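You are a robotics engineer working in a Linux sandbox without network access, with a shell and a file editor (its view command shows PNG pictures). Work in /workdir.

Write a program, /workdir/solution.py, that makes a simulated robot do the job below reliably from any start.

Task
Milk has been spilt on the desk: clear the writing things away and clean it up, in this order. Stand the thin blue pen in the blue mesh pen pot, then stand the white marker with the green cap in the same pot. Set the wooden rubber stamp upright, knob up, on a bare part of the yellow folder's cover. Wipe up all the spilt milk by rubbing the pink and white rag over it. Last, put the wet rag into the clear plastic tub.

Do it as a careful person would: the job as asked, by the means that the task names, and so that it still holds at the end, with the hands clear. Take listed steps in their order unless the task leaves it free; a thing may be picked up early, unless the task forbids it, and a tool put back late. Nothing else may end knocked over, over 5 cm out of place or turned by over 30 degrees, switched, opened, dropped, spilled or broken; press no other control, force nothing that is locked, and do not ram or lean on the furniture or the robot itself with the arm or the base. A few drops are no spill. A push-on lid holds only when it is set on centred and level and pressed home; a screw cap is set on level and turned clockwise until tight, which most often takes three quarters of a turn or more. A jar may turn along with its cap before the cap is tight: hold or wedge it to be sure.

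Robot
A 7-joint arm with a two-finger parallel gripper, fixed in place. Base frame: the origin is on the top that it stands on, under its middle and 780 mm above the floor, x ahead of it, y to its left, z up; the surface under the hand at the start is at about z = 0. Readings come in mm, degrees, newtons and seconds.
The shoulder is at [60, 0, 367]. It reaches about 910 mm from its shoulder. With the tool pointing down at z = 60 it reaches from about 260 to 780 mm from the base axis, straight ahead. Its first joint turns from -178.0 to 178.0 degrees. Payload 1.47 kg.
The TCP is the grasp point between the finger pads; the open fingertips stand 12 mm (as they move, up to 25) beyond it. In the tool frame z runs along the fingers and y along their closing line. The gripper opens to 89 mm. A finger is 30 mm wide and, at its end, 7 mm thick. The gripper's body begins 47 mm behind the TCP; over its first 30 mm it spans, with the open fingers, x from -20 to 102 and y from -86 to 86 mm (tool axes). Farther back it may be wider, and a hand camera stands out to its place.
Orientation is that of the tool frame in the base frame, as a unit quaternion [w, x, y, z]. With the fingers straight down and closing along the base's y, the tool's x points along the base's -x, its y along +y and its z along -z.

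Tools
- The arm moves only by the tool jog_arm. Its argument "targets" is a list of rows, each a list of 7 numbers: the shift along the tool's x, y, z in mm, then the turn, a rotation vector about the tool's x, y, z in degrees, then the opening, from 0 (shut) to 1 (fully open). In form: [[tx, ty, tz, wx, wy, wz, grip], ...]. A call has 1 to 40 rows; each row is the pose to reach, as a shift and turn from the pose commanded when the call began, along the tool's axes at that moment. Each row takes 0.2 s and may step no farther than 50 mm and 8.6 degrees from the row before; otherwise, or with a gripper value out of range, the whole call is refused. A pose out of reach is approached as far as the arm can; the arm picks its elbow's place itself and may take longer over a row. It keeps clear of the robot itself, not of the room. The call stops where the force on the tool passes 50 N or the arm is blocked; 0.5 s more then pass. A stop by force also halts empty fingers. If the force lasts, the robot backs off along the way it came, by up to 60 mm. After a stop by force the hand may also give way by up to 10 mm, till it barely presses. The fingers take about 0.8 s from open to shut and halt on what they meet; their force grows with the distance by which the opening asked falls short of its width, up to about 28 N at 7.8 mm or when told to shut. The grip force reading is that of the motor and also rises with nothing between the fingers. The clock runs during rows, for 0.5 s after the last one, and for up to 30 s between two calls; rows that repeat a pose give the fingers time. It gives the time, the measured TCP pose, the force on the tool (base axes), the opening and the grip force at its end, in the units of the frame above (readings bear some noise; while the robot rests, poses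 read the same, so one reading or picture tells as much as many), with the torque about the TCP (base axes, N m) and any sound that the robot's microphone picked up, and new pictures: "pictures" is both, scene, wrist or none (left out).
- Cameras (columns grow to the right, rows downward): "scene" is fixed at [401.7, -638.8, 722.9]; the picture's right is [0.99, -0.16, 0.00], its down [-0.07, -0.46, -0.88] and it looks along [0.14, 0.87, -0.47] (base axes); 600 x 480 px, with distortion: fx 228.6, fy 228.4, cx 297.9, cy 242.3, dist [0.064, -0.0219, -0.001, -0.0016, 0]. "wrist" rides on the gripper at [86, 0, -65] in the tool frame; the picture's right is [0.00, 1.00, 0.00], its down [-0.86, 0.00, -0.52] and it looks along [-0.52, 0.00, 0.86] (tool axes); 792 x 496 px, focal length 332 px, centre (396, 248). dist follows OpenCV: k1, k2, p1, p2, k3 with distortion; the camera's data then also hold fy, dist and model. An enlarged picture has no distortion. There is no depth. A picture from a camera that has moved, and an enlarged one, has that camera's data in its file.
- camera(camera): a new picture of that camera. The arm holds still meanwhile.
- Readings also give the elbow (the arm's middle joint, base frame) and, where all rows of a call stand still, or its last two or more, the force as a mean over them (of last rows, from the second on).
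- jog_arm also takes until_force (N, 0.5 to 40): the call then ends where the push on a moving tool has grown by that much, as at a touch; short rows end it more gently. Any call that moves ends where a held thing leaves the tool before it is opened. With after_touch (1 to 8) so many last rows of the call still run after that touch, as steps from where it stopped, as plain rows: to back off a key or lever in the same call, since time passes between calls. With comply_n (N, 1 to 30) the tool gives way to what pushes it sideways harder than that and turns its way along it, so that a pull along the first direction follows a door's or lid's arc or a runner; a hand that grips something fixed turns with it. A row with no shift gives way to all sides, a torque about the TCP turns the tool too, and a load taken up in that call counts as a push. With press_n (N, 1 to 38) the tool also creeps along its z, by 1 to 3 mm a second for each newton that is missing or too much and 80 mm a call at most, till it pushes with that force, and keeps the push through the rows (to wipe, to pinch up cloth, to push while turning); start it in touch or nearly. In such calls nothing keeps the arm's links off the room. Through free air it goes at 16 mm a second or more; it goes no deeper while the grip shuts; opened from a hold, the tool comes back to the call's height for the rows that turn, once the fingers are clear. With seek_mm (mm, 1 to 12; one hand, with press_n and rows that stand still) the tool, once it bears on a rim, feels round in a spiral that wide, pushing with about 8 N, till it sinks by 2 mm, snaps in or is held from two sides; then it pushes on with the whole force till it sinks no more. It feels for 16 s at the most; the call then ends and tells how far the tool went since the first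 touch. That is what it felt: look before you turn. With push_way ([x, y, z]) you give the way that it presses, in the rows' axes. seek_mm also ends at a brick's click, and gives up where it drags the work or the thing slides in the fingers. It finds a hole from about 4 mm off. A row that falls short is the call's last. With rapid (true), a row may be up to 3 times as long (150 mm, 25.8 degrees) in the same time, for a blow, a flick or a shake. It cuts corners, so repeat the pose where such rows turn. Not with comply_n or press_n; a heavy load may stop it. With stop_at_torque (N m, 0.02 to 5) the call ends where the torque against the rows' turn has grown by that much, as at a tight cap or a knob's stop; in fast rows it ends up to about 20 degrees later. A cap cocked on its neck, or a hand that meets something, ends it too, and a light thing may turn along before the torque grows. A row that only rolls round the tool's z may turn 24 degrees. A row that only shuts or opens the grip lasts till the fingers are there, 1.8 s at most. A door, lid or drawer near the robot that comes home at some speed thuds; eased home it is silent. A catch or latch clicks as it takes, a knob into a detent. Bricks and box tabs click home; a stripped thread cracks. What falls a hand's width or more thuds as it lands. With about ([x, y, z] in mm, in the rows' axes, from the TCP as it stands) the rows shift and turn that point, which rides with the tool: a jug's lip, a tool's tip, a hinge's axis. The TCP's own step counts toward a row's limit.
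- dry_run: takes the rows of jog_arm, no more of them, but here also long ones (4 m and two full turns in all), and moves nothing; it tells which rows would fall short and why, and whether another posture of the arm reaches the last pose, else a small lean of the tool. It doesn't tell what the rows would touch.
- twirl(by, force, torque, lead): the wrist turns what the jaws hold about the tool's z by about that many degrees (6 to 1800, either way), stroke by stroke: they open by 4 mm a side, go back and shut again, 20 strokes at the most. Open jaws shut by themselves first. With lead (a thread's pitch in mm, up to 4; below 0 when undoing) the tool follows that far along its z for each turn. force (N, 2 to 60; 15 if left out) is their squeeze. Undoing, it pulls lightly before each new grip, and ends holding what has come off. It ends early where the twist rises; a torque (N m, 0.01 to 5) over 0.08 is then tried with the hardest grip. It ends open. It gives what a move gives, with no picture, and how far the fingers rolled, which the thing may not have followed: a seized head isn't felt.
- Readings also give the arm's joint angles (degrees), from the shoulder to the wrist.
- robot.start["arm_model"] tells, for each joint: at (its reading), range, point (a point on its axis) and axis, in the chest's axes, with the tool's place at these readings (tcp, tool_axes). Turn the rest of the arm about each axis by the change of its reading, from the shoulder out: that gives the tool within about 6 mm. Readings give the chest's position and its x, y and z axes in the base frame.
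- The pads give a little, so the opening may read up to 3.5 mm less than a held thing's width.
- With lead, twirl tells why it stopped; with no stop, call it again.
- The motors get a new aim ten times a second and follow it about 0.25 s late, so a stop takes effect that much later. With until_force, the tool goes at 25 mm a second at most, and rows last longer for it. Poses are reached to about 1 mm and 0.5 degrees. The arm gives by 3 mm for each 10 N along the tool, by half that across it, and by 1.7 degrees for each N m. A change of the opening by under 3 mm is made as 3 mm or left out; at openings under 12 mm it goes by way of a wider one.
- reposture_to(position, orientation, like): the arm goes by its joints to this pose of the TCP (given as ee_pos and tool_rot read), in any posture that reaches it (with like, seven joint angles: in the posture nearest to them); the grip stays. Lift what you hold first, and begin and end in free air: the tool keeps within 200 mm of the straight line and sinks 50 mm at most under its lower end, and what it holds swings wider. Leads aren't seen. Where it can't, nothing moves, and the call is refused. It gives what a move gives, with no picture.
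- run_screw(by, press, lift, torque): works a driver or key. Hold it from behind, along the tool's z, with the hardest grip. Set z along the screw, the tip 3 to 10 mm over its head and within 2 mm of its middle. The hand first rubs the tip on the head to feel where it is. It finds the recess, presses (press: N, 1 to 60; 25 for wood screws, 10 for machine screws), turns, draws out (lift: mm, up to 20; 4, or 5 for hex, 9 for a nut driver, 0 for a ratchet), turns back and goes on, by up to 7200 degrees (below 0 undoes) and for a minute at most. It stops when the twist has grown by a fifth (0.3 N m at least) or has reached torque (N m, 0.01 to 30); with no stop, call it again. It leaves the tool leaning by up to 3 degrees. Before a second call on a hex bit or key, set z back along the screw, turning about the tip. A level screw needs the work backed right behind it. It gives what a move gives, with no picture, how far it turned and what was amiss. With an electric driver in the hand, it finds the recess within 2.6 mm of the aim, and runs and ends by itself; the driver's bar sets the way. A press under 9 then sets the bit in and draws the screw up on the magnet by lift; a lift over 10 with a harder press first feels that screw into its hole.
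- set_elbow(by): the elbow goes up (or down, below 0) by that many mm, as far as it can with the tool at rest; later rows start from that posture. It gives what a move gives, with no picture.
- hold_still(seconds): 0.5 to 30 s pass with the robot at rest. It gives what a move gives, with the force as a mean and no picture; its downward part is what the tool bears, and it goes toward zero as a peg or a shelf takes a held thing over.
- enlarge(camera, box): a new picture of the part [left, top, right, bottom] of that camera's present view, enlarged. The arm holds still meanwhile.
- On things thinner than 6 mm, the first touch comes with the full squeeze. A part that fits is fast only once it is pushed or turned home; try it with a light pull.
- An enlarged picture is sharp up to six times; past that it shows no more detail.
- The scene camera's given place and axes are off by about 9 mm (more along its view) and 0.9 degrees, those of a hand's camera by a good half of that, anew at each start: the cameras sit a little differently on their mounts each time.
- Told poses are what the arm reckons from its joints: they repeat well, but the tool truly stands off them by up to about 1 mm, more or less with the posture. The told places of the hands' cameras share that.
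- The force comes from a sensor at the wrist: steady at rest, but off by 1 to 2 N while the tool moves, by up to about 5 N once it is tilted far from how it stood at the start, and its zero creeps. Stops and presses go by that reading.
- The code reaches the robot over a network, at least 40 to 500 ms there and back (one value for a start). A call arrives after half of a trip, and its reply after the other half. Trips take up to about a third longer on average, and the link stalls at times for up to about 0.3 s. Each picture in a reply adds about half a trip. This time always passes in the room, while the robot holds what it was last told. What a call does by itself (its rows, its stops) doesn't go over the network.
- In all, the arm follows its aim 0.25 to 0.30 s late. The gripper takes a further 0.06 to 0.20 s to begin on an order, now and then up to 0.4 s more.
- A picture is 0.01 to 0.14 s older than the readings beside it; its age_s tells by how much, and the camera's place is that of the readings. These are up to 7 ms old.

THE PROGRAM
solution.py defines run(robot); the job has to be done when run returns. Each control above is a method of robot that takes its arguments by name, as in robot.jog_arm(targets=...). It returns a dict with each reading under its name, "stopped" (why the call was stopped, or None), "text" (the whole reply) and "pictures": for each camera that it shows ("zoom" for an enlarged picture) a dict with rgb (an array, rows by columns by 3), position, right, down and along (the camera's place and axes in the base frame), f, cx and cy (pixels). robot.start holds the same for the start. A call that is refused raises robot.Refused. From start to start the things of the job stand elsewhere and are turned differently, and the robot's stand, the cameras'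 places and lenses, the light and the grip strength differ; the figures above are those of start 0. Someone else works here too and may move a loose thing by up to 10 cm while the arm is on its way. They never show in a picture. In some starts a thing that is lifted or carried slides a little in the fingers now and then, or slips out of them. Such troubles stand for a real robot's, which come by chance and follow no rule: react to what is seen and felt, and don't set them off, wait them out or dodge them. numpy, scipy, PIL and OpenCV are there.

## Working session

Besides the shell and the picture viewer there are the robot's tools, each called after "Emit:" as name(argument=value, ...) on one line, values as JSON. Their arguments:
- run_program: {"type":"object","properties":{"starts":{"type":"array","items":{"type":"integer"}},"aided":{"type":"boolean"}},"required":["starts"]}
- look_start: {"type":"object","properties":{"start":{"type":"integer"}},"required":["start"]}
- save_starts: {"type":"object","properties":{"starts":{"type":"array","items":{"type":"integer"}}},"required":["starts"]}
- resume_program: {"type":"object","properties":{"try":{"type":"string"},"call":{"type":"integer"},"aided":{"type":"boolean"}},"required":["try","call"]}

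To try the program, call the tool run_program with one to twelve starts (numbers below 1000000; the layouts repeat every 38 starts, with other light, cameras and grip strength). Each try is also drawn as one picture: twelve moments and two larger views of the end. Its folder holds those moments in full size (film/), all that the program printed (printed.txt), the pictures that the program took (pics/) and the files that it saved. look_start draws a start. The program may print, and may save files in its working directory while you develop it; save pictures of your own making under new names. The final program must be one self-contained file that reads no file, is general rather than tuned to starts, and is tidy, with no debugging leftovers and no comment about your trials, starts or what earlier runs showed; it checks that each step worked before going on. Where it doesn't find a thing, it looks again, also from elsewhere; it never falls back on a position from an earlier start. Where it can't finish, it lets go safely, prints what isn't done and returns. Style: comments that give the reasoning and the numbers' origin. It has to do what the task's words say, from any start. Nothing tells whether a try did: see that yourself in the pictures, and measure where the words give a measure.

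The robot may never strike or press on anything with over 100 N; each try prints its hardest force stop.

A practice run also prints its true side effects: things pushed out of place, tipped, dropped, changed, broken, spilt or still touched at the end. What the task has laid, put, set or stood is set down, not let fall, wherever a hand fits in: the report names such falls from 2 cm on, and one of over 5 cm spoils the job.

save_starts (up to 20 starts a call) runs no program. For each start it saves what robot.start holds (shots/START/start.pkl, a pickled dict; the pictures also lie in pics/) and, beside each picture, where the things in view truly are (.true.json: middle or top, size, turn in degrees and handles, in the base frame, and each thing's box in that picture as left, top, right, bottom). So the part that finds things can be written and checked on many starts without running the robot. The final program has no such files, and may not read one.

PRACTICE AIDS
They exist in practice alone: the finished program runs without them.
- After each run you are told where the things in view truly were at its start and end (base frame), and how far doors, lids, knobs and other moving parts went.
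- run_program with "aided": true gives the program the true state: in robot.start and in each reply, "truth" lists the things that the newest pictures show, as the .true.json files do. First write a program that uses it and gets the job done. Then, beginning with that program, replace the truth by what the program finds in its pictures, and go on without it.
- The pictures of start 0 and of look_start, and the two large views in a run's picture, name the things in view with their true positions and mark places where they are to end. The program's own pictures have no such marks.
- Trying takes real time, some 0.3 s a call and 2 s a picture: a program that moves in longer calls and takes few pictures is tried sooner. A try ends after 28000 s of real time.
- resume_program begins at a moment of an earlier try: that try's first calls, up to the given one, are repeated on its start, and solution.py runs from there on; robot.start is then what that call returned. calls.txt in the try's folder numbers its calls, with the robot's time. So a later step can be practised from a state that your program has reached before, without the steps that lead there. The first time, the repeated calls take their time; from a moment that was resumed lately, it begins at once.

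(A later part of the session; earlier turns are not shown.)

```bash
cd /workdir && cat src/p5_scene.py src/p6_plan.py
```

```text
# ----------------------------------------------------------------------------------
# What is known of the desk
# ----------------------------------------------------------------------------------

def onto(plane, points):
    """The points, moved up or down into the x-y plane of a pose."""
    return points - UP * dot(points - plane.pos, plane.rot[:, 2]) / plane.rot[2, 2]


def yellow_area(views, plane):
    """The points of the plane that the largest yellow patch covers."""
    chart = Chart(np.array([400.0, 0.0, 0.0]), 900, 4.0)
    points = onto(plane, chart.points)
    return np.vstack([points[patch] for patch in patches(overlay(views, "yellow", points) > 0.5)[:1]]
                     + [np.zeros((0, 3))])


def folder_outline(views, plane):
    """The folder's pose in a plane, from the oblong round its yellow; None unless all of it shows."""
    points = yellow_area(views, plane)
    if len(points) < 500:
        return None
    middle, sides, angle = cv2.minAreaRect(points[:, :2].astype(np.float32))
    if np.any(np.abs(np.sort(sides)[::-1] / 2 - FOLDER.half) > 20):
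        return None
    centre, along = onto(plane, at_height(middle, 0)), heading(angle + 90 * (sides[0] < sides[1]))
    return Pose(centre, frame(plane.rot[:, 2], np.cross(UP, along * np.sign(along @ centre))))


def cover_plane(views, folder):
    """The plane in which all views show the yellow's outline at the same place."""
    grid = np.stack(combinations(range(-190, 191, 3), range(-140, 141, 3), 0), -1)
    points = folder.pos + grid @ folder.rot.T
    yellows = [blur(view.colour("yellow"), 1.5) for view in views]
    seen = np.array([view.sample(blur(view.clear, 4), points) > 0.99 for view in views])

    def plane(terms):
        return Pose(at_height(folder.pos, terms[0]), frame([*terms[1:] / 100, 1], folder.rot[:, 1]))

    def discord(terms):
        shown = seen * [v.sample(y, onto(plane(terms), points)) for v, y in zip(views, yellows)]
        return (seen * (shown - shown.sum(0) / np.maximum(seen.sum(0), 1)) ** 2).sum()

    simplex = [folder.pos[2], 0, 0] + np.vstack([np.zeros(3), 8 * np.eye(3)])
    return plane(optimize.minimize(discord, simplex[0], method="Nelder-Mead", options={
        "initial_simplex": simplex, "xatol": 0.2, "fatol": 1.0}).x)


def colour_cast(views, folder):
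    """The (red, yellow) of the white paper on the folder, where it isn't overexposed."""
    points = apply(folder.rot, np.stack(combinations(*[range(-110, 111, 6)] * 2, 0), -1)) + folder.pos
    samples = []
    for view in views:
        logs = view.sample(view.logs, points)[view.sample(view.clear, points) > 0.99]
        samples.append(logs[(length(logs[:, :2]) < 0.25) & (logs[:, 2] > 4) & (logs[:, 2] < 5.45)])
    samples = np.vstack(samples)
    return np.median(samples[:, :2], 0) if len(samples) > 30 else np.zeros(2)


class Scene:
    """The latest pose of each rigid thing, and the areas that paper, rag and milk cover."""

    def __init__(self, folder):
        self.poses = {FOLDER: folder}
        self.room = Pose(level(folder.pos), turn(UP, bearing(folder.rot[:, 0])))
        self.chart = Chart(self.in_room(-80, -200), 560, 2.5)
        self.survey = []
        self.bare = self.top = self.rag = self.milk = self.wettable = None
        # Behind the folders stand a computer and a screen, 300 mm high. On the robot's side
        # of them lie plugs and leads up to 62 mm high, on the other side a keyboard.
        self.fixtures = STAND + [
            block(self.in_room(-100, 400), self.room.rot, np.array([700, 305, 330])),
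            block(self.in_room(-440, -10), self.room.rot, np.array([255, 150, 62])),
            block(self.in_room(290, 50), self.room.rot, np.array([105, 75, 32]))]
        local = (self.chart.points - self.room.pos) @ self.room.rot
        self.in_range = (np.abs(local[..., :2] - [-100, -210]) < [460, 340]).all(-1) \
            & (gap(self.fixtures, self.chart.points[..., None, :] + 20 * UP, 0) > 0)

    def in_room(self, x, y, z=0.0):
        """A point given from the folder's middle, along its long side and across."""
        return self.room.pos + self.room.rot @ [x, y, z]

    def solids(self, *without):
        return self.fixtures + [thing.solid(pose) for thing, pose in self.poses.items()
                                if thing not in without]

    def on_cover(self, points):
        return onto(self.poses[FOLDER], points)

    def inside_cover(self, points):
        folder = self.poses[FOLDER]
        return -outside(np.abs((self.on_cover(points) - folder.pos) @ folder.rot[:, :2]) - FOLDER.half)

    def bare_room(self, points):
        """How far the points lie from the paper and from the cover's edge."""
        return lookup(self.bare, self.chart.cell(points))

    def free_spots(self, wet):
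        """Places all over the desk, and how far each lies from its edge, the wet and all things."""
        room = self.chart.depth(self.top if wet is None else self.top & ~wet)[::6, ::6]
        spots = self.chart.points[::6, ::6][room > 0]
        return spots, np.minimum(room[room > 0], gap(self.solids(), spots[:, None] + 10 * UP, 0))

    def ground(self, thing):
        """The height of what a thing lies on."""
        centres = compose(self.poses[thing], Pose(thing.spheres[:, :3], np.eye(3))).pos
        return max((centres[:, 2] - thing.spheres[:, 3]).min(), 0.0)

    def in_pot(self, stick):
        """Whether the stick's foot is on the pot's floor and its head stands out of the mouth."""
        if not isinstance(stick, Stick) or stick not in self.poses or POT not in self.poses:
            return False
        (foot, head), pot = stick.ends(self.poses[stick]), self.poses[POT].pos
        if foot[2] > 25 or head[2] < POT.height:
            return False
        at_rim = foot + (head - foot) * (POT.height - foot[2]) / (head[2] - foot[2])
        return max(length(level(foot - pot)), length(level(at_rim - pot))) < POT.radius + 4

    def on_bare_cover(self, stamp):
        """Whether the stamp stands upright with all its sole on the yellow."""
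        pose = self.poses[stamp]
        corners = pose.pos + np.stack(combinations([-1, 1], [-1, 1], 0), -1) * stamp.half @ pose.rot.T
        return pose.rot[2, 2] > 0.95 and (self.bare_room(corners) > 0).all()

    # Finding. One view tells only how a thing has slid about; several tell its height too.

    def prepare(self, thing, views):
        for view in views:
            if thing is STAMP and "raised wood" not in view.maps:
                view.mark_raised_wood(self.survey)

    def best_fit(self, thing, views):
        return max(self.fits(thing, views), key=lambda each: each.score, default=Fit(None, 0.0))

    def search(self, thing, views):
        """Notes the thing's best fit in these views, if it is good enough; tells whether it is."""
        best = self.best_fit(thing, views)
        if best.score > thing.sure:
            self.note(thing, best.pose)
        return best.score > thing.sure

    def review(self, thing, views):
        """Follows a thing that has moved. False only if it is missing where it should show.

        A glance is less exact than a survey, so a known pose stays unless it is clearly beaten.
        """
        if thing is FOLDER:
            return not self.cover_has_moved(views)
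        if self.in_pot(thing):
            return True
        self.prepare(thing, views)
        (old,), (sight,) = appraise(thing, pick(self.poses[thing], None), views)
        if max(old, *(score(thing, pick(self.poses[thing], None), [view]) for view in views)) \
                > thing.sure + 0.1:
            return True
        best, hidden = self.best_fit(thing, views), sight < 0.6
        if best.score > max(old + 0.12, thing.sure + 0.17 * hidden):
            self.note(thing, best.pose)
        return best.score > thing.sure or hidden

    def note(self, thing, pose):
        """What stands in the pot moves with it."""
        if thing is POT:
            for stick in filter(self.in_pot, (PEN, MARKER)):
                self.poses[stick] = shifted(self.poses[stick], pose.pos - self.poses[POT].pos)
        self.poses[thing] = pose

    def seeds(self, thing, views, colour, height, size, count):
        """Likely places of a coloured part. Between surveys, things move by 100 mm at most."""
        allowed = self.chart.grown(self.top, 15) & self.in_range
        if thing in self.poses and views is not self.survey:
            allowed = allowed & (length(level(self.chart.points - self.poses[thing].pos)) < 180)
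        values = np.zeros(allowed.shape, np.float32)
        values[allowed] = overlay(views, colour, self.chart.points[allowed] + height * UP)
        return peaks(self.chart, values, size, count) + height * UP

    def fits(self, thing, views):
        """The best fit for each way in which the thing may rest."""
        starts = [pick(self.poses[thing], None)] if thing in self.poses else []
        if thing is POT:
            starts.append(spread(self.seeds(POT, views, "blue", 0, 70, 5), np.eye(3)[None]))
        elif thing is TUB:
            starts.append(spread(self.seeds(TUB, views, "lilac", 0, 110, 4), yaws(15, 180)))
        elif thing is STAMP:
            starts += self.stamp_starts(views)
        else:
            starts.append(spread(self.seeds(thing, views, thing.colour, thing.radius, 20, 25),
                                 yaws(10) @ turn([0, 1, 0], 90.0), thing.coloured))
        fits = [fit(thing, poses, views, SLIDING) for poses in starts if len(poses.pos)]
        # An unusual way of resting has to earn its place by a clearly better score.
        if thing is STAMP:
            # So has a new place for the stamp in a mere glance, where the cloth can mimic it.
            doubts = [0.0] + [0.17 * (thing in self.poses and len(views) < 3)] * len(fits)
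            return [Fit(pose, value - doubt - 0.1 * (pose.rot[2, 2] < 0.5))
                    for (pose, value), doubt in zip(fits, doubts)]
        if isinstance(thing, Stick) and not any(each.score > 0.7 for each in fits):
            if len(views) > 1:
                fits += [Fit(pose, value - 0.06) for pose, value in self.propped_fits(thing, views)]
            if len(views) > 2 and POT in self.poses:
                fits.append(fit_in_pot(thing, self.poses[POT], views))
        return fits

    def stamp_starts(self, views):
        """Upright or on its side, on the desk or on the cover."""
        self.prepare(STAMP, views)
        folder, starts = self.poses[FOLDER], []
        lying = yaws(15) @ turn([1, 0, 0], 90.0)
        for rots, height in ((yaws(30, 180), STAMP.knob), (lying, STAMP.radius)):
            knobs = self.seeds(STAMP, views, "raised wood", height, 28, 12)
            starts.append(spread(knobs[self.inside_cover(knobs) < 0], rots, STAMP.knob))
            knobs = self.seeds(STAMP, views, "raised wood", height + folder.pos[2], 28, 12)
            knobs = self.on_cover(knobs[self.inside_cover(knobs) > 0]) + height * UP
            starts.append(spread(knobs, folder.rot @ rots, STAMP.knob))
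        return starts

    def propped_fits(self, stick, views):
        """A fit for a stick that lies on top of something, if there is one."""
        points = np.vstack([self.seeds(stick, views, stick.colour, z, 20, 10) for z in (20, 40)])
        pitches = turn([0, 1, 0], np.array([70.0, 90.0, 110.0]))
        starts = spread(points, (yaws(15)[:, None] @ pitches).reshape(-1, 3, 3), stick.coloured)
        fits = [fit(stick, starts, views, FLOATING, 2)] if len(points) else []
        return [each for each in fits if stick.ends(each.pose)[0][2] > -6]

    def map_cover(self, views):
        """Fits the cover's slope, and maps how much bare room there is round each spot of it."""
        found = folder_outline(views, cover_plane(views, self.poses[FOLDER]))
        if found is None:
            raise Trouble("the yellow folder can't be made out")
        self.poses[FOLDER] = found
        yellow = overlay(views, "yellow", self.on_cover(self.chart.points)) > 0.5
        self.bare = self.chart.depth(self.chart.closed(yellow, 5)).astype(np.float32)

    def cover_has_moved(self, views):
        """Whether the yellow is gone from a fifth of where it lay bare."""
        points = self.on_cover(self.chart.points[self.bare > 5])
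        seen = sum(view.sample(view.clear, points) for view in views) > 0.99
        return (seen & (overlay(views, "yellow", points) < 0.3)).mean() > 0.2

    def map_top(self, views):
        """The desk's top is where all views show its cloth; what hangs over the edge shows in few."""
        chart = self.chart
        seen = sum(view.sample(view.clear, chart.points) for view in views) > 1.5
        cloth = (overlay(views, "cloth", chart.points) > 0.85) & seen & self.in_range
        self.top = chart.hull(chart.opened(cloth, 20) | (self.inside_cover(chart.points) > -20))

    def map_milk(self, views):
        """The spill is a smooth white patch with desk cloth all round it."""
        chart = self.chart
        white = overlay(views, "white", chart.points) > 0.5
        cloth = (overlay(views, "cloth", chart.points) > 0.5) & self.in_range
        smooth = overlay(views, "smooth", chart.points) > 0.5
        # Opening by 14 mm removes the marker's barrel and the flat parts of the rag.
        for core in patches(chart.opened(white & smooth, 14)):
            patch = chart.grown(core, 25) & white
            around = chart.grown(patch, 18) & ~chart.grown(patch, 6)
            if (cloth & (self.inside_cover(chart.points) < 0))[around].mean() > 0.6:
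                self.milk = patch
                # Milk may creep or be pushed onto the cloth round it, but what is pale now is no milk.
                self.wettable = chart.grown(patch, 70) & chart.grown(self.top, -5) \
                    & chart.closed(cloth | patch, 12)
                return

    def in_sight(self, eye, points):
        """Whether nothing stands between the points on the desk and the eye."""
        rays = points[:, None] + unit(eye - points)[:, None] * np.arange(0.0, 280, 6)[:, None]
        return gap(self.solids(), rays, 0) > 4

    def milk_seen(self, views):
        """The milk that the views agree on; the wet cloth's glare shows in one view at a time."""
        points, milk = self.chart.points[self.wettable], np.zeros_like(self.wettable)
        seen = [view.sample(view.clear, points) * self.in_sight(view.place, points) for view in views]
        milky = [view.sample(view.colour("milky"), points) for view in views]
        milk[self.wettable] = np.multiply(seen, milky).sum(0) / np.maximum(np.sum(seen, 0), 1) > 0.6
        return self.chart.opened(milk, 2.5)

    def rag_area(self, views, height):
        """The pink and white patch with the most pink, as it shows at a height; or None."""
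        chart = self.chart
        points = chart.points + height * UP
        pink = (overlay(views, "pink", points) > 0.4) & self.in_range
        white = (overlay(views, "white", points) > 0.4) & chart.grown(pink, 45)
        if self.milk is not None:
            white &= ~chart.grown(self.milk, 4)
        whole = chart.opened(chart.closed(pink | white, 7), 8)
        rag = max(patches(whole), key=lambda patch: pink[patch].sum(), default=whole)
        return rag if chart.area(pink & rag) > 300 else None

    def map_rag(self, views):
        self.rag = self.rag_area(views, 10)      # about the height of its folds

    def rag_has_moved(self, views):
        """Whether the desk's cloth now shows where the rag lay."""
        return overlay(views, "cloth", self.chart.points[self.rag] + 10 * UP).mean() > 0.4

    def rag_in_tub(self, views):
        """Whether the rag shows in the tub, and neither beside it nor over its rim."""
        beyond = TUB.beyond_rim(self.poses[TUB], self.chart.points) > 6
        low, high = self.rag_area(views, 15), self.rag_area(views, 45)
        return low is not None and all(self.chart.area(rag & beyond) < 250
                                       for rag in (low, high) if rag is not None)


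# ----------------------------------------------------------------------------------
# Candidate poses. Each function gives tool poses with their costs; the arm's reach is
# weighed afterwards. Called again after a fresh look, it lists them in the same order.
# ----------------------------------------------------------------------------------

Candidates = namedtuple("Candidates", "poses cost")
Plan = namedtuple("Plan", "cost index pose joints")
HOVER = 55.0      # the hand comes down to a grip from this far above it
WIPING_ROOM = 11.0      # kept between other things and the wiping arm,
BUNCH = 22.0            # or the bunched rag of this radius round the tips


def plans(candidates, rise, solids, near, swing=170):
    """The candidates that the arm can come straight down to from `rise` above, best first."""
    stations = [shifted(candidates.poses, rise * UP), candidates.poses]
    return [Plan(cost, index, pick(candidates.poses, index), joints)
            for cost, index, joints in rank(candidates.cost, stations, solids, near, swing)]


def with_clearance(poses, cost, solids, opening, wanted=14.0):
    """Adds the cost of the hand's clearance, for the poses that aren't ruled out already."""
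    cost, open_ = cost.astype(float), np.isfinite(cost)
    cost[open_] += tightness(hand_gap(solids, pick(poses, open_), opening), wanted)
    return Candidates(poses, cost)


def leaning(azimuth, tilt):
    """Directions that lean from straight down toward the azimuth."""
    tilt = np.radians(tilt)[:, None]
    return np.sin(tilt) * heading(azimuth) - np.cos(tilt) * UP


def viewpoints(eyes, target, tops):
    """Tool poses that put the camera at the eyes, on the target, with the picture's top as given."""
    aim = unit(target - eyes)
    rot = frame(aim, np.cross(aim, tops)) @ frame(CAMERA_AIM, np.array([0, 1.0, 0])).T
    return Pose(eyes - rot @ CAMERA_PLACE, rot)


def grips(scene, thing, opening):
    """Grips across a thing's axis, with the fingers slanting toward the end that is to go down."""
    pose, ground = scene.poses[thing], scene.ground(thing)
    axis = pose.rot[:, 2]
    hold, slant, roll, flip = combinations(range(len(thing.holds)), thing.slants,
                                           np.arange(0.0, 360, 5), [1, -1])
    place, cost = np.array(thing.holds, float)[hold].T
    point, down = pose.pos + np.outer(place, axis), -np.outer(np.sign(place), axis)
    across = turn(axis, roll) @ unit(np.cross(UP, axis) + [0, 1e-3, 0])
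    inward = np.cross(across, down)
    angle = np.radians(slant)[:, None]
    rot = frame(np.cos(angle) * down + np.sin(angle) * inward, flip[:, None] * across)

    # A thin thing is taken with the pads' lower corners, a thick one with their middles.
    shut = 2 * thing.radius
    on_pad = np.outer(-np.clip(rot[:, 2, 0] / 0.4, -1, 1), [max(15 - thing.radius, 0), 0, 0]) \
        + [0, 0, fingertip(shut) - min(12, 1.6 * thing.radius)]
    pos = point - apply(rot, on_pad)
    sunk = ground - pos[:, 2] + np.maximum(tip_drop(rot, opening), tip_drop(rot, shut))
    pos -= inward * (np.maximum(sunk, 0) / np.maximum(-inward[:, 2], 0.2))[:, None]
    # How far the pads reach past the axis: with too little, the thing is squeezed out.
    corners = pos[:, None] + tip_corners(shut) @ rot.mT
    bite = dot(corners - point[:, None], inward[:, None]).max((1, 2))

    cost = cost + ((slant - thing.best_slant) / 25) ** 2 + tightness(bite, 4.6, 1.2)
    cost[(rot[:, 2, 2] > -0.3) | (np.abs(across[:, 2]) > 0.45)] = np.inf
    beneath = [FOLDER] if ground > 6 else []
    return with_clearance(Pose(pos, rot), cost, scene.solids(thing, *beneath), opening)


def put_downs(scene, thing, grip, goals, cost, rise, opening):
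    """Tool poses that lower a held thing straight down to the goals without touching anything."""
    solids = scene.solids(thing, FOLDER)
    clearance = np.min([gap_at(solids, shifted(goals, share * rise * UP), thing.spheres)
                        for share in (0, 0.2, 0.4, 0.6, 0.8)], 0)
    poses = compose(goals, invert(grip))
    cost = np.where(poses.rot[:, 2, 2] < 0.1, cost + tightness(clearance, 16, -3), np.inf)
    return with_clearance(poses, cost, scene.solids(thing), opening)


def into_pot(scene, stick, grip, opening):
    """The stick's free end goes to the pot's floor; it leans a little toward where it may rest."""
    offsets = np.vstack([[0, 0, 0], 11 * circle(8), 21 * circle(12)])
    foot, azimuth, tilt, spin = combinations(range(len(offsets)), np.arange(0.0, 360, 45),
                                             [5.0, 12.0, 19.0], np.arange(0.0, 360, 20))
    upward = -leaning(azimuth + 180, tilt)
    free_end = math.copysign(1, grip.rot[:, 2] @ (grip.pos - [0, 0, fingertip(0)]))
    goals = Pose(scene.poses[POT].pos + offsets[foot] + POT.floor * UP + stick.half * upward,
                 frame(-free_end * upward, heading(spin)))
    # Leaning on the near rim, it leaves room for the next; its head should not overhang the spill.
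    to_milk = unit(scene.chart.points[scene.milk].mean(0) - scene.poses[POT].pos)
    cost = 0.08 * np.abs(11 - dot(offsets[foot], heading(azimuth))[:, 0]) \
        + 0.7 * np.maximum(heading(azimuth) @ to_milk, 0)
    return put_downs(scene, stick, grip, goals, cost, stick.rise, opening)


def aside(scene, thing, grip, opening):
    """A thing lies or stands on the freest part of the desk, with both fingers equally low."""
    spots, room = scene.free_spots(scene.milk)
    spots = spots[np.argsort(-room)[:24:4]]
    if thing is STAMP:
        goals = spread(spots, yaws(30))
    else:
        lying = yaws(30)[:, None] @ turn([0, 1, 0], 90.0) @ yaws(15)
        goals = spread(spots + thing.radius * UP, lying.reshape(-1, 3, 3))
    tools = goals.rot @ grip.rot.T
    cost = 10 * np.abs(tools[:, 2, 1]) + 3 * (1 + tools[:, 2, 2])
    return put_downs(scene, thing, grip, goals, cost, thing.rise, opening)


def onto_cover(scene, stamp, grip, opening):
    """The stamp stands square on the sloping cover, well within the bare part at any turn."""
    spots = scene.on_cover(scene.chart.points[::5, ::5].reshape(-1, 3))
    margin = scene.bare_room(spots) - length(stamp.half[:2])
    goals = spread(spots[margin > 8], scene.poses[FOLDER].rot @ yaws(20))
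    cost = np.repeat(tightness(margin[margin > 8], 36), 18)
    return put_downs(scene, stamp, grip, goals, cost, stamp.rise, opening)


def upright_hands(toward, tilts):
    """Orientations with a level closing line, leaning any way; and a cost for leaning much."""
    azimuth, tilt, flip = combinations(toward + np.arange(0.0, 360, 20), tilts, [1, -1])
    return frame(leaning(azimuth, tilt), flip[:, None] * heading(azimuth + 90)), (tilt / 35) ** 2


def at_tips(points, rots):
    """Tool poses whose shut fingertips are at the points, the lowest corner at their height."""
    pos = points - fingertip(0) * level(rots[..., 2])
    return Pose(pos + tip_drop(rots, 0.0)[..., None] * UP, np.broadcast_to(rots, pos.shape + (3,)))


def pinches(scene, opening):
    """Pinches near the rag's middle, so that it hangs short. The tips stay 2 mm off the desk."""
    middle = scene.chart.points[scene.rag].mean(0)
    spots = middle + np.vstack([[0, 0, 0], 15 * circle(6), 30 * circle(8)])
    rots, tilting = upright_hands(bearing(middle), [5.0, 20.0, 30.0, 40.0, 50.0])
    spot, rot = combinations(range(len(spots)), range(len(rots)))
    depth = lookup(scene.chart.depth(scene.rag).astype(np.float32), scene.chart.cell(spots))
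    cost = (length(spots - middle)[spot] / 18) ** 2 + tightness(depth, 25, 8)[spot] + tilting[rot]
    return with_clearance(at_tips(spots[spot] + 2 * UP, rots[rot]), cost, scene.solids(), opening)


def zigzag(points, angle):
    """Strokes at the angle that cover the points. They lie 22 mm apart: a finger is 30 wide."""
    axes = turn(UP, angle)
    along, across = (points @ axes)[:, :2].T
    path = []
    for number, y in enumerate(np.linspace(across.min() + 5, across.max() - 5,
                                           2 + int(np.ptp(across) / 22))):
        xs = along[np.abs(across - y) < 11]
        if len(xs):
            stroke = np.linspace(xs.min(), xs.max(), 2 + int(np.ptp(xs) / 22))[::(-1) ** number]
            path += [(x, y, 0) for x in stroke]
    return np.array(path) @ axes.T


class Sweep:
    """A way to hold the hand for wiping an area, chosen to reach as much of it as can be.

    The fingers point away from a pivot 380 mm behind their tips, like a broom. So they lean
    outward only where the reach asks for it, and the low wrist hardly moves past the pot.
    """

    def __init__(self, scene, area, near):
        self.scene, self.points = scene, scene.chart.points[area]
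        # The hub, from which all strokes are checked, is a roomy spot near the area's middle.
        spots, room = scene.free_spots(None)
        self.hub = spots[np.argmin(length(spots - self.points.mean(0)) + 4 * np.maximum(55 - room, 0))]
        azimuth, tilt, closing = combinations(np.arange(0.0, 360, 20), [6.0, 14.0, 22.0, 30.0, 38.0],
                                              np.arange(0.0, 360, 30))
        self.pivot, self.closing = self.hub - 380 * leaning(azimuth, tilt), heading(closing)
        samples = self.points[np.random.default_rng(0).permutation(len(self.points))[:24]]
        stations = self.poses(np.vstack([self.hub, samples])[:, None])
        crowding = tightness(hand_gap(scene.solids(), stations, 0.0), 2 * WIPING_ROOM, WIPING_ROOM)
        cost = crowding[0] + np.minimum(crowding, 40).mean(0) + (tilt / 35) ** 2
        options = rank(cost, list(map(Pose, *stations)), scene.solids(), near, forfeit=40, shortlist=100)
        if not options:
            raise Trouble("the spill can't be reached")
        _, best, self.joints = options[0]
        self.pivot, self.closing = self.pivot[best], self.closing[best]

    def poses(self, points):
        return at_tips(points + 2 * UP, frame(points - self.pivot, self.closing))

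    def safe(self, ways):
        """For ways out from the hub: whether hand and arm get to each step, and their postures."""
        solids, postures = self.scene.solids(), tracked(self.joints, ways)
        tips = ways.pos + fingertip(0) * ways.rot[..., 2]
        clearance = np.min([hand_gap(solids, ways, 0.0), link_gap(solids, postures, ways, 35),
                            gap(solids, tips[..., None, :], BUNCH)], 0)
        return np.minimum.accumulate(clearance) >= WIPING_ROOM, postures

    def outward(self, points):
        return self.hub + (points - self.hub) * np.linspace(0, 1, 16)[:, None, None]

    def strokes(self, angle):
        """A zigzag over the area, drawn in toward the hub wherever it isn't safe."""
        ways = self.outward(zigzag(self.points, angle))
        steps = np.maximum(self.safe(self.poses(ways))[0].sum(0) - 1, 0)
        return np.vstack([self.hub, ways[steps, np.arange(len(steps))], self.hub])

    def landing(self, wet):
        """A dry spot where the rag comes down, to be rubbed into the milk and not laid on it.

        Also returns the posture over that spot.
        """
        spots, room = self.scene.free_spots(wet)
        cost = tightness(room, 75) + length(spots - self.hub) / 100
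        spots = spots[np.argsort(cost)[:150]]
        glide = self.poses(self.outward(spots))
        lift = glide.pos[-1] + np.linspace(0, RAG.rise, 8)[:, None, None] * UP
        safe, postures = self.safe(Pose(np.vstack([glide.pos, lift]),
                                        np.vstack([glide.rot, glide.rot[[-1] * 8]])))
        if not safe[-1].any():
            raise Trouble("there is no place to bring the rag down")
        return spots[safe[-1].argmax()], postures[-1, safe[-1].argmax()]


def into_tub(scene, rag, grip, opening):
    """The tips end 30 mm over the tub's floor, on the folded rag, which is widest along their x."""
    tub = scene.poses[TUB]
    rots, cost = upright_hands(bearing(tub.rot[:, 0]), [1.0, 12.0, 24.0, 36.0])
    cost = cost + 8 * (rots[:, :, 1] @ tub.rot[:, 0]) ** 2
    return with_clearance(at_tips(tub.pos + 30 * UP, rots), cost, scene.solids(), opening, 8)


def rag_aside(scene, rag, grip, opening):
    """The same over the freest part of the desk."""
    spots, room = scene.free_spots(scene.milk)
    rots, cost = upright_hands(0.0, [1.0, 12.0, 24.0, 36.0])
    return with_clearance(at_tips(spots[room.argmax()] + 30 * UP, rots), cost, scene.solids(), opening)
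```

```bash
cd /workdir && cat src/p7_eyes.py src/p8_job.py src/p9_run.py
```

```text
# ----------------------------------------------------------------------------------
# Looking
# ----------------------------------------------------------------------------------

# Eye, target and the picture's top for a survey, from the robot's base along the folder's
# sides. Together they show each part of the desk from three sides or more.
SURVEY = [((560, 130, 560), (600, 170, 0), 20), ((690, 70, 430), (760, 70, 0), 0),
          ((585, -170, 400), (600, -60, 0), 90), ((540, 60, 400), (510, 10, 0), 0),
          ((480, -130, 400), (330, -35, 0), 0), ((460, 60, 390), (250, -5, 0), 0)]


class Eyes:
    """Takes pictures with both cameras, and keeps the scene up to date by them."""

    def __init__(self, robot, arm):
        self.robot, self.arm = robot, arm
        self.fixed = robot.camera(camera="scene")["pictures"]["scene"]
        self.errors = dict.fromkeys(("wrist", "scene"), (np.zeros(6), np.zeros(2)))
        self.calibrated = set()
        self.scene = None

    def solids(self):
        if self.scene is None:      # until the desk is known, stay above the screen's height
            return STAND + [lambda p: p[..., 2] - 310]
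        return self.scene.solids()

    def in_the_way(self):
        """Hulls round the fingers, and round the rag if it hangs from them."""
        tool = self.arm.pose
        hulls = finger_outlines(tool, self.arm.width)
        if self.arm.limp:
            hulls.append(tool.pos + fingertip(0) * tool.rot[:, 2] + RAG.hull)
        return hulls

    def snap(self):
        view = View(self.robot.camera(camera="wrist")["pictures"]["wrist"], self.in_the_way())
        view.correct(*self.errors["wrist"])
        return view

    def watch(self, point, width):
        """The fixed camera's enlarged view of so many mm round a point, or of the nearest part."""
        arm, whole = self.arm, View(self.fixed, [])
        local = (point - whole.place) @ whole.axes
        slope = local[:2] / max(local[2], 150)
        middle = whole.middle + whole.focal * slope * (1 + self.fixed["dist"][0] * min(slope @ slope, 1))
        size = np.array(whole.rgb.shape[1::-1], float)
        half = size / 2 * np.clip(whole.focal * width / max(local[2], 150) / size[0], 1 / 6, 0.9)
        middle = np.clip(middle, half + 1, size - half - 1)
        box = np.round([*(middle - half), *(middle + half)]).astype(int).tolist()
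        view = View(self.robot.enlarge(camera="scene", box=box)["pictures"]["zoom"],
                    self.in_the_way() + arm_outlines(arm.pose, arm.joints))
        view.correct(*self.errors["scene"])
        return view

    def watched(self, point, width=460):
        """A list with that view, provided that the fixed camera has been set right."""
        return [self.watch(point, width)] if "scene" in self.calibrated else []

    def glance(self, point):
        """Views from where the hand is. The fixed camera often shows what the fingers hide."""
        return [self.snap()] + self.watched(point)

    def blocking(self, plan, rise):
        """How far (0 to 1) the arm hides what is under the hand from the fixed camera."""
        sight = [rod(np.array(self.fixed["position"]), plan.pose.pos * [1, 1, 0.4], 0)]
        tool, links = forward([plan.joints])
        return np.mean([ramp(min(gap(sight, links - drop, LINK_RADII),
                                 gap_at(sight, shifted(tool, -drop), BODY_SPHERES)), 35, -15)
                        for drop in (0, rise * UP)])

    def in_plain_view(self, options, rise):
        """The best of the plans, counting it against them if they block the fixed camera."""
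        return min(options[:300], key=lambda plan: plan.cost + 4 * self.blocking(plan, rise))

    def look(self, poses, cost):
        """A list with the view from the best of these poses; empty if none can be reached."""
        arm, solids = self.arm, self.solids()
        cost = cost + tightness(arm.clearance(poses, solids), 40, 15)
        for option in rank(cost, [poses], solids, arm.joints)[:3]:
            if arm.travel(option.joints, solids):
                return [self.snap()]
        return []

    def look_from(self, eye, target, top):
        """Looks from about there; the eye may give way outward or upward, the picture may turn."""
        out, up, roll = combinations([0, 50], [0, 50], [0, -15, 15, -30, 30, -60, 60])
        eyes = eye + np.outer(out, unit(level(eye))) + np.outer(up, UP)
        return self.look(viewpoints(eyes, target, heading(top + roll)),
                         (out + up) / 30 + (roll / 17) ** 2)

    def look_at(self, target, count=3, distance=290):
        """Steep, close views of a point, from places at least 120 mm apart."""
        azimuth, tilt, top = combinations(np.arange(0.0, 360, 30), [10.0, 22.0, 34.0],
                                          np.arange(0.0, 360, 30))
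        eyes = target - distance * leaning(azimuth, tilt)
        poses, cost, views = viewpoints(eyes, target, heading(top)), ((tilt - 20) / 16) ** 2, []
        for _ in range(count):
            views += self.look(poses, cost)
            for view in views[-1:]:
                cost = np.where(length(eyes - view.place) < 120, np.inf, cost)
        return views

    def look_for_milk(self):
        """Where milk shows in views from three sides. The hand leans, so that a rag hangs aside."""
        scene, views = self.scene, []
        points = scene.chart.points[scene.chart.grown(scene.milk, 25)][::25]
        target = points.mean(0)
        azimuth, tilt = combinations(np.arange(0.0, 360, 15), [34.0, 42.0])
        eyes = target - 410 * leaning(azimuth, tilt)
        hidden = ~np.array([scene.in_sight(eye, points) for eye in eyes])
        cost = 15 * hidden.mean(1)
        for _ in range(2):
            views += self.look(viewpoints(eyes, target, heading(azimuth)), cost)
            for view in views[-1:]:
                cost = cost + 30 * (hidden & ~scene.in_sight(view.place, points)).mean(1)
                cost[length(eyes - view.place) < 130] = np.inf
        return scene.milk_seen(views + self.watched(target, 400))

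    def find_folder(self):
        """Looks ahead, then to either side, from high up, until the whole folder has been seen."""
        here, plane = self.arm.pose, Pose(25 * UP, np.eye(3))      # the cover's mean height
        self.arm.go(Pose(at_height(here.pos, max(here.pos[2], 450)), here.rot))
        for azimuth in (0.0, 50.0, -50.0):
            views = self.look_from(480 * heading(azimuth) + 620 * UP, 540 * heading(azimuth), azimuth)
            yellow = yellow_area(views, plane) if views else []
            if len(yellow) > 200 and folder_outline(views, plane) is None:
                toward = bearing(yellow.mean(0))
                views += self.look_from(470 * heading(toward - 15) + 600 * UP,
                                        600 * heading(toward), toward)
            folder = folder_outline(views, plane) if views else None
            if folder is not None:
                return folder
        raise Trouble("the yellow folder is nowhere to be seen")

    def survey(self, held):
        """Looks the whole desk over and finds everything on it anew."""
        self.scene = scene = self.scene or Scene(self.find_folder())
        axes, views, fixed = scene.room.rot, [], []
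        for number, (eye, target, top) in enumerate(SURVEY):
            views += self.look_from(axes @ eye, axes @ target, bearing(axes[:, 0]) + top)
            if "scene" not in self.calibrated and number % 2:
                fixed.append(self.watch(axes @ [540, 20, 0], 800))
        if len(views) < 3:
            raise Trouble("the desk can't be looked over")
        self.calibrate(views, fixed, Chart(axes @ [520, 0, 0], 480, 1.5))
        scene.survey = views
        if STAMP not in scene.poses or scene.inside_cover(scene.poses[STAMP].pos) < 0:
            scene.map_cover(views)
        if scene.milk is None:
            scene.map_top(views)
            scene.map_milk(views)
        if held is not RAG:
            scene.map_rag(views)
        for thing in RIGID:
            if thing is not held:
                self.locate(thing)

    def calibrate(self, views, fixed, chart):
        """The wrist camera is set right by its own views, the fixed one by the wrist camera's."""
        if "wrist" not in self.calibrated:
            mount, agreeing = calibrate(views, itertools.combinations(views, 2), chart, [5, 0.5])
            self.set_right("wrist", views, mount, colour_cast(views, self.scene.poses[FOLDER]), agreeing)
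        if fixed:
            for _ in range(2):      # it starts far off, and finds more matches the second time
                mount, agreeing = calibrate(fixed, itertools.product(fixed, views), chart, [10, 0.9])
            spots = chart.points[::8, ::8].reshape(-1, 3)
            cloth = spots[overlay(views, "cloth", spots) > 0.9]
            self.set_right("scene", fixed, mount, cast_between(fixed, views, cloth), agreeing)

    def set_right(self, camera, views, mount, cast, agreeing):
        self.errors[camera] = mount, cast
        for view in views:
            view.correct(mount, cast)
        if agreeing > 100:      # good views give several hundred
            self.calibrated.add(camera)

    def locate(self, thing):
        """Seeks a thing in the survey; where its best fit is weak, looks there closely as well."""
        scene = self.scene
        if scene.in_pot(thing):      # it stays there unless it shows elsewhere; another may hide it
            scene.search(thing, scene.survey)
            return
        for _ in range(2):
            best = scene.best_fit(thing, scene.survey)
            if best.pose is None:
                break
            scene.note(thing, best.pose)
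            if best.score > thing.sure + 0.1:
                return
            closer = self.look_at(at_height(best.pose.pos, 30))
            scene.survey += closer
            if closer and scene.search(thing, closer):
                return
            del scene.poses[thing]
        scene.poses.pop(thing, None)


# ----------------------------------------------------------------------------------
# The job
# ----------------------------------------------------------------------------------

class Job:
    def __init__(self, robot):
        self.robot, self.arm = robot, Arm(robot)
        self.eyes = Eyes(robot, self.arm)
        self.stale = True       # whether the desk has to be surveyed before going on
        self.held = None        # the thing in the fingers, and its pose in tool axes
        self.grip = None
        self.missed = {}        # where each thing has last been missed
        self.rubbed = np.False_     # where the rag has been over the desk both ways
        self.rubs, self.wiped = 0, False

    @property
    def scene(self):
        return self.eyes.scene

    def review(self, point, wanted=None):
        """Glances for whatever has been moved meanwhile; the wanted thing must not be missing."""
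        scene, views = self.scene, self.eyes.glance(point)
        for thing in (FOLDER, *RIGID):
            if thing in scene.poses and not scene.review(thing, views) and thing is wanted:
                self.raise_alarm(thing)
        return views

    def raise_alarm(self, thing):
        """A thing seems to be gone. If a survey has put it back at the same place, that is believed."""
        earlier, self.missed[thing] = self.missed.get(thing), self.scene.poses[thing].pos
        if earlier is None or length(earlier - self.missed[thing]) > 10:
            raise Trouble(f"the {thing.name} is no longer where it was")

    def need(self, *things):
        for thing in things:
            if thing not in self.scene.poses and thing is not self.held:
                raise Trouble(f"the {thing.name} is nowhere to be seen")
        if self.scene.milk is None:
            raise Trouble("no spilt milk is to be seen")

    # Holding

    def hold(self, thing, grip):
        """Notes what is held. Shutting has drawn its axis into the plane between the pads."""
        axis = grip.rot[:, 2] * [1, 0, 1]
        self.held, self.grip = thing, Pose(grip.pos * [1, 0, 1], frame(axis, grip.rot[:, 1]))
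        self.arm.load = np.column_stack([self.grip.pos + thing.spheres[:, :3] @ self.grip.rot.T,
                                         thing.spheres[:, 3]])

    def still_holds(self):
        """The pads give up to 3.5 mm, and a clip or a slanting hold adds a few."""
        return self.held.radius < self.arm.width < 2 * self.held.radius + 14

    def check_held(self):
        if not self.still_holds():
            raise Trouble(f"the {self.held.name} isn't in the fingers")

    def let_go(self, opening):
        self.arm.set_jaws(opening)
        self.held, self.arm.load, self.arm.limp = None, NO_LOAD, False

    def measure_grip(self, views):
        """Sees whether the held thing has swung about the closing line, or slid, between the pads."""
        thing, tool = self.held, self.arm.pose
        if thing is RAG:
            return
        self.scene.prepare(thing, views)
        # The cameras' remaining errors are taken up by small shifts, and prove no change.
        unchanged = fit(thing, pick(compose(tool, self.grip), None), views,
                        freedoms(0.7 * tool.rot.T, [0.7 * tool.rot[:, 0]]))
        reach = 24 if thing is STAMP else 90
        swing, along = combinations(np.arange(-75.0, 76, 3), np.arange(-reach, reach + 1, 4))
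        pads, turns = (fingertip(0) - 8) * UP, turn([0, 1, 0], swing)
        starts = Pose(pads + apply(turns, self.grip.pos + np.outer(along, self.grip.rot[:, 2]) - pads),
                      turns @ self.grip.rot)
        found = fit(thing, compose(tool, starts), views,
                    freedoms([[2], [0.7], [2]] * tool.rot.T, [2 * tool.rot[:, 1]]))
        if found.score > max(thing.sure, unchanged.score + 0.08):
            self.hold(thing, compose(invert(tool), found.pose))

    # Pen, marker and stamp

    def choose_grip(self, thing, destination):
        """The grip that is best for both taking the thing and putting it down; and its opening."""
        scene, choices = self.scene, []
        for margin, cost in ((22, 0.0), (13, 1.5)):
            opening = 2 * thing.radius + margin
            options = plans(grips(scene, thing, opening), HOVER, scene.solids(), self.arm.joints)
            for plan in options[:3]:
                grip = compose(invert(plan.pose), scene.poses[thing])
                ends = plans(destination(scene, thing, grip, opening), thing.rise, scene.solids(),
                             plan.joints, 90)
                if ends:
                    choices.append((cost + plan.cost + 0.5 * ends[0].cost, plan, opening))
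            if choices and min(choice[0] for choice in choices) < 5:
                break
        if not choices:
            raise Trouble(f"the {thing.name} can't be reached")
        return min(choices, key=lambda choice: choice[0])[1:]

    def still_good(self, plan, candidates):
        """The plan's pose as a fresh look has it; None if that is blocked now or far off."""
        if plan.index >= len(candidates.cost):
            return None
        pose = pick(candidates.poses, plan.index)
        same = length(pose.pos - plan.pose.pos) < 20 and np.trace(pose.rot.T @ plan.pose.rot) > 2.93
        return pose if same and candidates.cost[plan.index] < plan.cost + 3 else None

    def reach_round(self, thing, destination):
        """Brings the open fingers round the thing; False if it turns out to have moved."""
        arm, scene = self.arm, self.scene
        plan, opening = self.choose_grip(thing, destination)
        arm.set_jaws(opening)
        if not arm.travel(plan.joints, scene.solids()):
            raise Trouble(f"there is no way to the {thing.name}")
        self.review(plan.pose.pos, thing)
        pose, aimed_at = self.still_good(plan, grips(scene, thing, opening)), scene.poses[thing]
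        if pose is None:
            return False
        arm.go(shifted(pose, HOVER * UP))
        lies_low = pose.pos[2] - tip_drop(pose.rot, opening) < scene.ground(thing) + 1.5
        if arm.touch_down(pose, 3 if lies_low else 0) > 5:
            raise Trouble(f"the fingers met something over the {thing.name}")
        self.review(pose.pos)
        if length(scene.poses[thing].pos - aimed_at.pos) > 12:
            arm.go(shifted(pose, HOVER * UP), speed=90)
            return False
        scene.poses[thing] = aimed_at
        return True

    def take(self, thing, destination):
        arm = self.arm
        if not any(self.reach_round(thing, destination) for _ in range(4)):
            raise Trouble(f"the {thing.name} isn't seen to lie still")
        arm.set_jaws(0)
        self.hold(thing, compose(invert(arm.pose), self.scene.poses.pop(thing)))
        self.check_held()
        arm.go(shifted(arm.pose, HOVER * UP), speed=90)
        self.check_held()
        self.measure_grip(self.review(arm.pose.pos))

    def bring_over(self, destination, target, opening):
        """Carries the held thing over its place, and gives the pose to sink to."""
        arm, scene, thing = self.arm, self.scene, self.held
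        for _ in range(4):
            options = plans(destination(scene, thing, self.grip, opening), thing.rise, scene.solids(),
                            arm.joints, 90)
            if not options:
                if target is not None:      # to be taken up again by another grip
                    self.set_aside()
                raise Trouble(f"the {thing.name} can't be put down as it was held")
            plan = self.eyes.in_plain_view(options, thing.rise)
            if not arm.carry(plan, thing.rise, scene.solids()):
                raise Trouble(f"there is no way to carry the {thing.name}")
            self.check_held()
            self.measure_grip(self.review(plan.pose.pos, target))
            pose = self.still_good(plan, destination(scene, thing, self.grip, opening))
            if pose is not None:
                arm.go(shifted(pose, thing.rise * UP))
                return pose
        raise Trouble(f"the {thing.name} doesn't come to rest over its place")

    def release(self, target, opening, rise):
        """Lets go and draws back, once the fixed camera shows that the target is still there."""
        arm, scene = self.arm, self.scene
        self.check_held()
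        if target is not None:      # the hand's camera is too close now to make it out
            aimed_at = scene.poses[target].pos
            views = self.eyes.watched(aimed_at)
            if views and not scene.review(target, views):
                self.raise_alarm(target)
            if length(scene.poses[target].pos - aimed_at) > 15:
                raise Trouble(f"the {target.name} has moved away")
        if self.held is not RAG:
            scene.poses[self.held] = compose(arm.pose, self.grip)
        self.let_go(opening)
        arm.go(shifted(arm.pose, rise * UP), speed=65)
        arm.set_jaws(FULL_OPENING)

    def put(self, destination, target=None):
        opening = 2 * self.held.radius + 20
        if self.arm.touch_down(self.bring_over(destination, target, opening), 12) > 12:
            raise Trouble(f"the {self.held.name} met something on its way down")
        self.release(target, opening, 70)

    def place(self, thing, destination, target, arrived):
        """Takes a thing to its place, unless it is there already, and looks whether it stays."""
        scene = self.scene
        if self.held is None:
            if arrived(thing):
                return
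            self.take(thing, destination)
        self.put(destination, target)
        views = self.eyes.look_at(at_height(scene.poses[thing].pos, 60))
        seen = [each for each in RIGID if each in (target, thing) and views and scene.search(each, views)]
        if thing not in seen or not arrived(thing):
            del scene.poses[thing]
            raise Trouble(f"the {thing.name} isn't seen where it belongs")

    def stand_pen(self):
        self.need(PEN, POT)
        self.place(PEN, into_pot, POT, self.scene.in_pot)

    def stand_marker(self):
        self.need(MARKER, POT)
        self.place(MARKER, into_pot, POT, self.scene.in_pot)

    def set_stamp(self):
        self.need(STAMP)
        self.place(STAMP, onto_cover, FOLDER, self.scene.on_bare_cover)

    # Rag and milk

    def pinch_rag(self):
        """Gathers a fold between the fingers and lifts the rag until it hangs free."""
        arm, scene, opening = self.arm, self.scene, 70.0
        if scene.rag is None:
            raise Trouble("the rag is nowhere to be seen")
        options = plans(pinches(scene, opening), HOVER, scene.solids(), arm.joints)
        arm.set_jaws(opening)
        if not options or not arm.travel(options[0].joints, scene.solids()):
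            raise Trouble("the rag can't be reached")
        pose = options[0].pose
        for height in (HOVER, 0):
            arm.follow(shifted(pose, height * UP), until_force=12)
            if scene.rag_has_moved(self.review(pose.pos)):
                raise Trouble("the rag is no longer where it was")
        arm.set_jaws(0)
        self.held, arm.load, arm.limp = RAG, RAG.spheres, True
        self.check_held()
        arm.go(shifted(arm.pose, RAG.rise * UP), speed=90)
        self.check_held()

    def lay_rag(self, destination, target=None):
        """Lowers the hanging rag slowly, so that it folds up under the fingers."""
        pose = self.bring_over(destination, target, 40.0)
        self.arm.go(shifted(pose, 60 * UP), speed=50)
        self.arm.follow(pose, until_force=6)
        self.release(target, 40.0, 110)

    def rub(self, wet):
        """Lands the rag beside the wet, and rubs it over in two zigzags that cross."""
        arm, scene, chart = self.arm, self.scene, self.scene.chart
        sweep = Sweep(scene, chart.grown(wet, 10), arm.joints)
        landing, joints = sweep.landing(wet)
        if not arm.travel(joints, scene.solids()):
            raise Trouble("there is no way to the spill")
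        self.check_held()
        self.review(sweep.hub)
        if length(sweep.landing(wet)[0] - landing) > 1:      # something has come into the way
            return
        arm.go(shifted(sweep.poses(landing), 38 * UP), speed=60)
        arm.touch_down(shifted(sweep.poses(landing), 2 * UP), 3)
        crossed = True
        for angle in bearing(sweep.hub) + np.array([0, 90]):
            self.check_held()
            self.review(sweep.hub)
            path = sweep.strokes(angle)
            arm.wipe(sweep.poses(path), scene.solids())
            crossed = crossed & chart.swept(path, 18)      # the rag cleans about 25 mm to each side
        # Whether its fringe has cleaned what the fingers can't get to is left to the eye.
        self.rubbed = self.rubbed | (crossed if (crossed & wet).sum() > 0.2 * wet.sum() else wet)
        arm.go(shifted(arm.pose, RAG.rise * UP), speed=90)
        self.check_held()

    def wipe_milk(self):
        """A thin film hardly shows: all of the spill is rubbed, and after that whatever still shows."""
        self.need()
        scene = self.scene
        while not self.wiped:
            wet = self.eyes.look_for_milk()
            scene.milk = scene.milk | wet
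            wet |= scene.chart.opened(scene.milk & ~self.rubbed, 3)
            if not wet.any():
                self.wiped = True
            elif self.rubs == 10:
                raise Trouble("some milk is left")
            else:
                if self.held is None:
                    self.pinch_rag()
                self.rubs += 1
                self.rub(wet)

    def stow_rag(self):
        self.need(TUB)
        scene = self.scene
        if self.held is None:
            if scene.rag_in_tub(scene.survey):
                return
            self.pinch_rag()
        self.lay_rag(into_tub, TUB)
        views = self.eyes.look_at(scene.poses[TUB].pos + 30 * UP)
        if not (views and scene.search(TUB, views) and scene.rag_in_tub(views)):
            raise Trouble("the rag isn't seen in the tub")

    # Mending what went wrong

    def recover(self):
        """Gets the hand up and clear, with whatever it truly holds, ready for a fresh survey."""
        arm = self.arm
        self.stale = True
        if self.held is not None and not self.still_holds():
            self.let_go(max(arm.width + 15, 25))
        rise = 220 - arm.pose.pos[2]
        if rise > 0:
            arm.follow(shifted(arm.pose, rise * UP), speed=90)
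        if self.held is None:
            arm.set_jaws(FULL_OPENING)

    def persist(self, step, attempts=3):
        """Tries a step until it has been seen to work; tells whether it did."""
        for _ in range(attempts):
            try:
                if self.stale:
                    self.eyes.survey(self.held)
                    self.stale = False
                step()
                return True
            except (Trouble, self.robot.Refused) as trouble:
                print(f"Trying again: {trouble}")
                self.recover()
        return False

    def set_aside(self):
        """Empties the hand onto the free desk."""
        if self.held is RAG:
            self.lay_rag(rag_aside)
        elif self.held is not None:
            self.put(aside)

    def give_up(self):
        """Leaves the hand empty and clear. A wet rag is best left in the tub."""
        if self.held is RAG and self.rubs:
            self.persist(self.stow_rag, 2)
        if self.held is not None:
            self.persist(self.set_aside, 3)


def run(robot):
    job = Job(robot)
    steps = [("stand the pen in the pot", job.stand_pen),
             ("stand the marker in the pot", job.stand_marker),
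             ("set the stamp on the folder", job.set_stamp),
             ("wipe up the milk", job.wipe_milk),
             ("put the rag into the tub", job.stow_rag)]
    # The second round begins with a fresh survey, and acts only where something no longer holds.
    for _ in range(2):
        job.stale = True
        for number, (_, step) in enumerate(steps):
            if not job.persist(step):
                job.give_up()
                print("Not done: " + "; ".join(words for words, _ in steps[number:]))
                return
    print("The job is done.")
```

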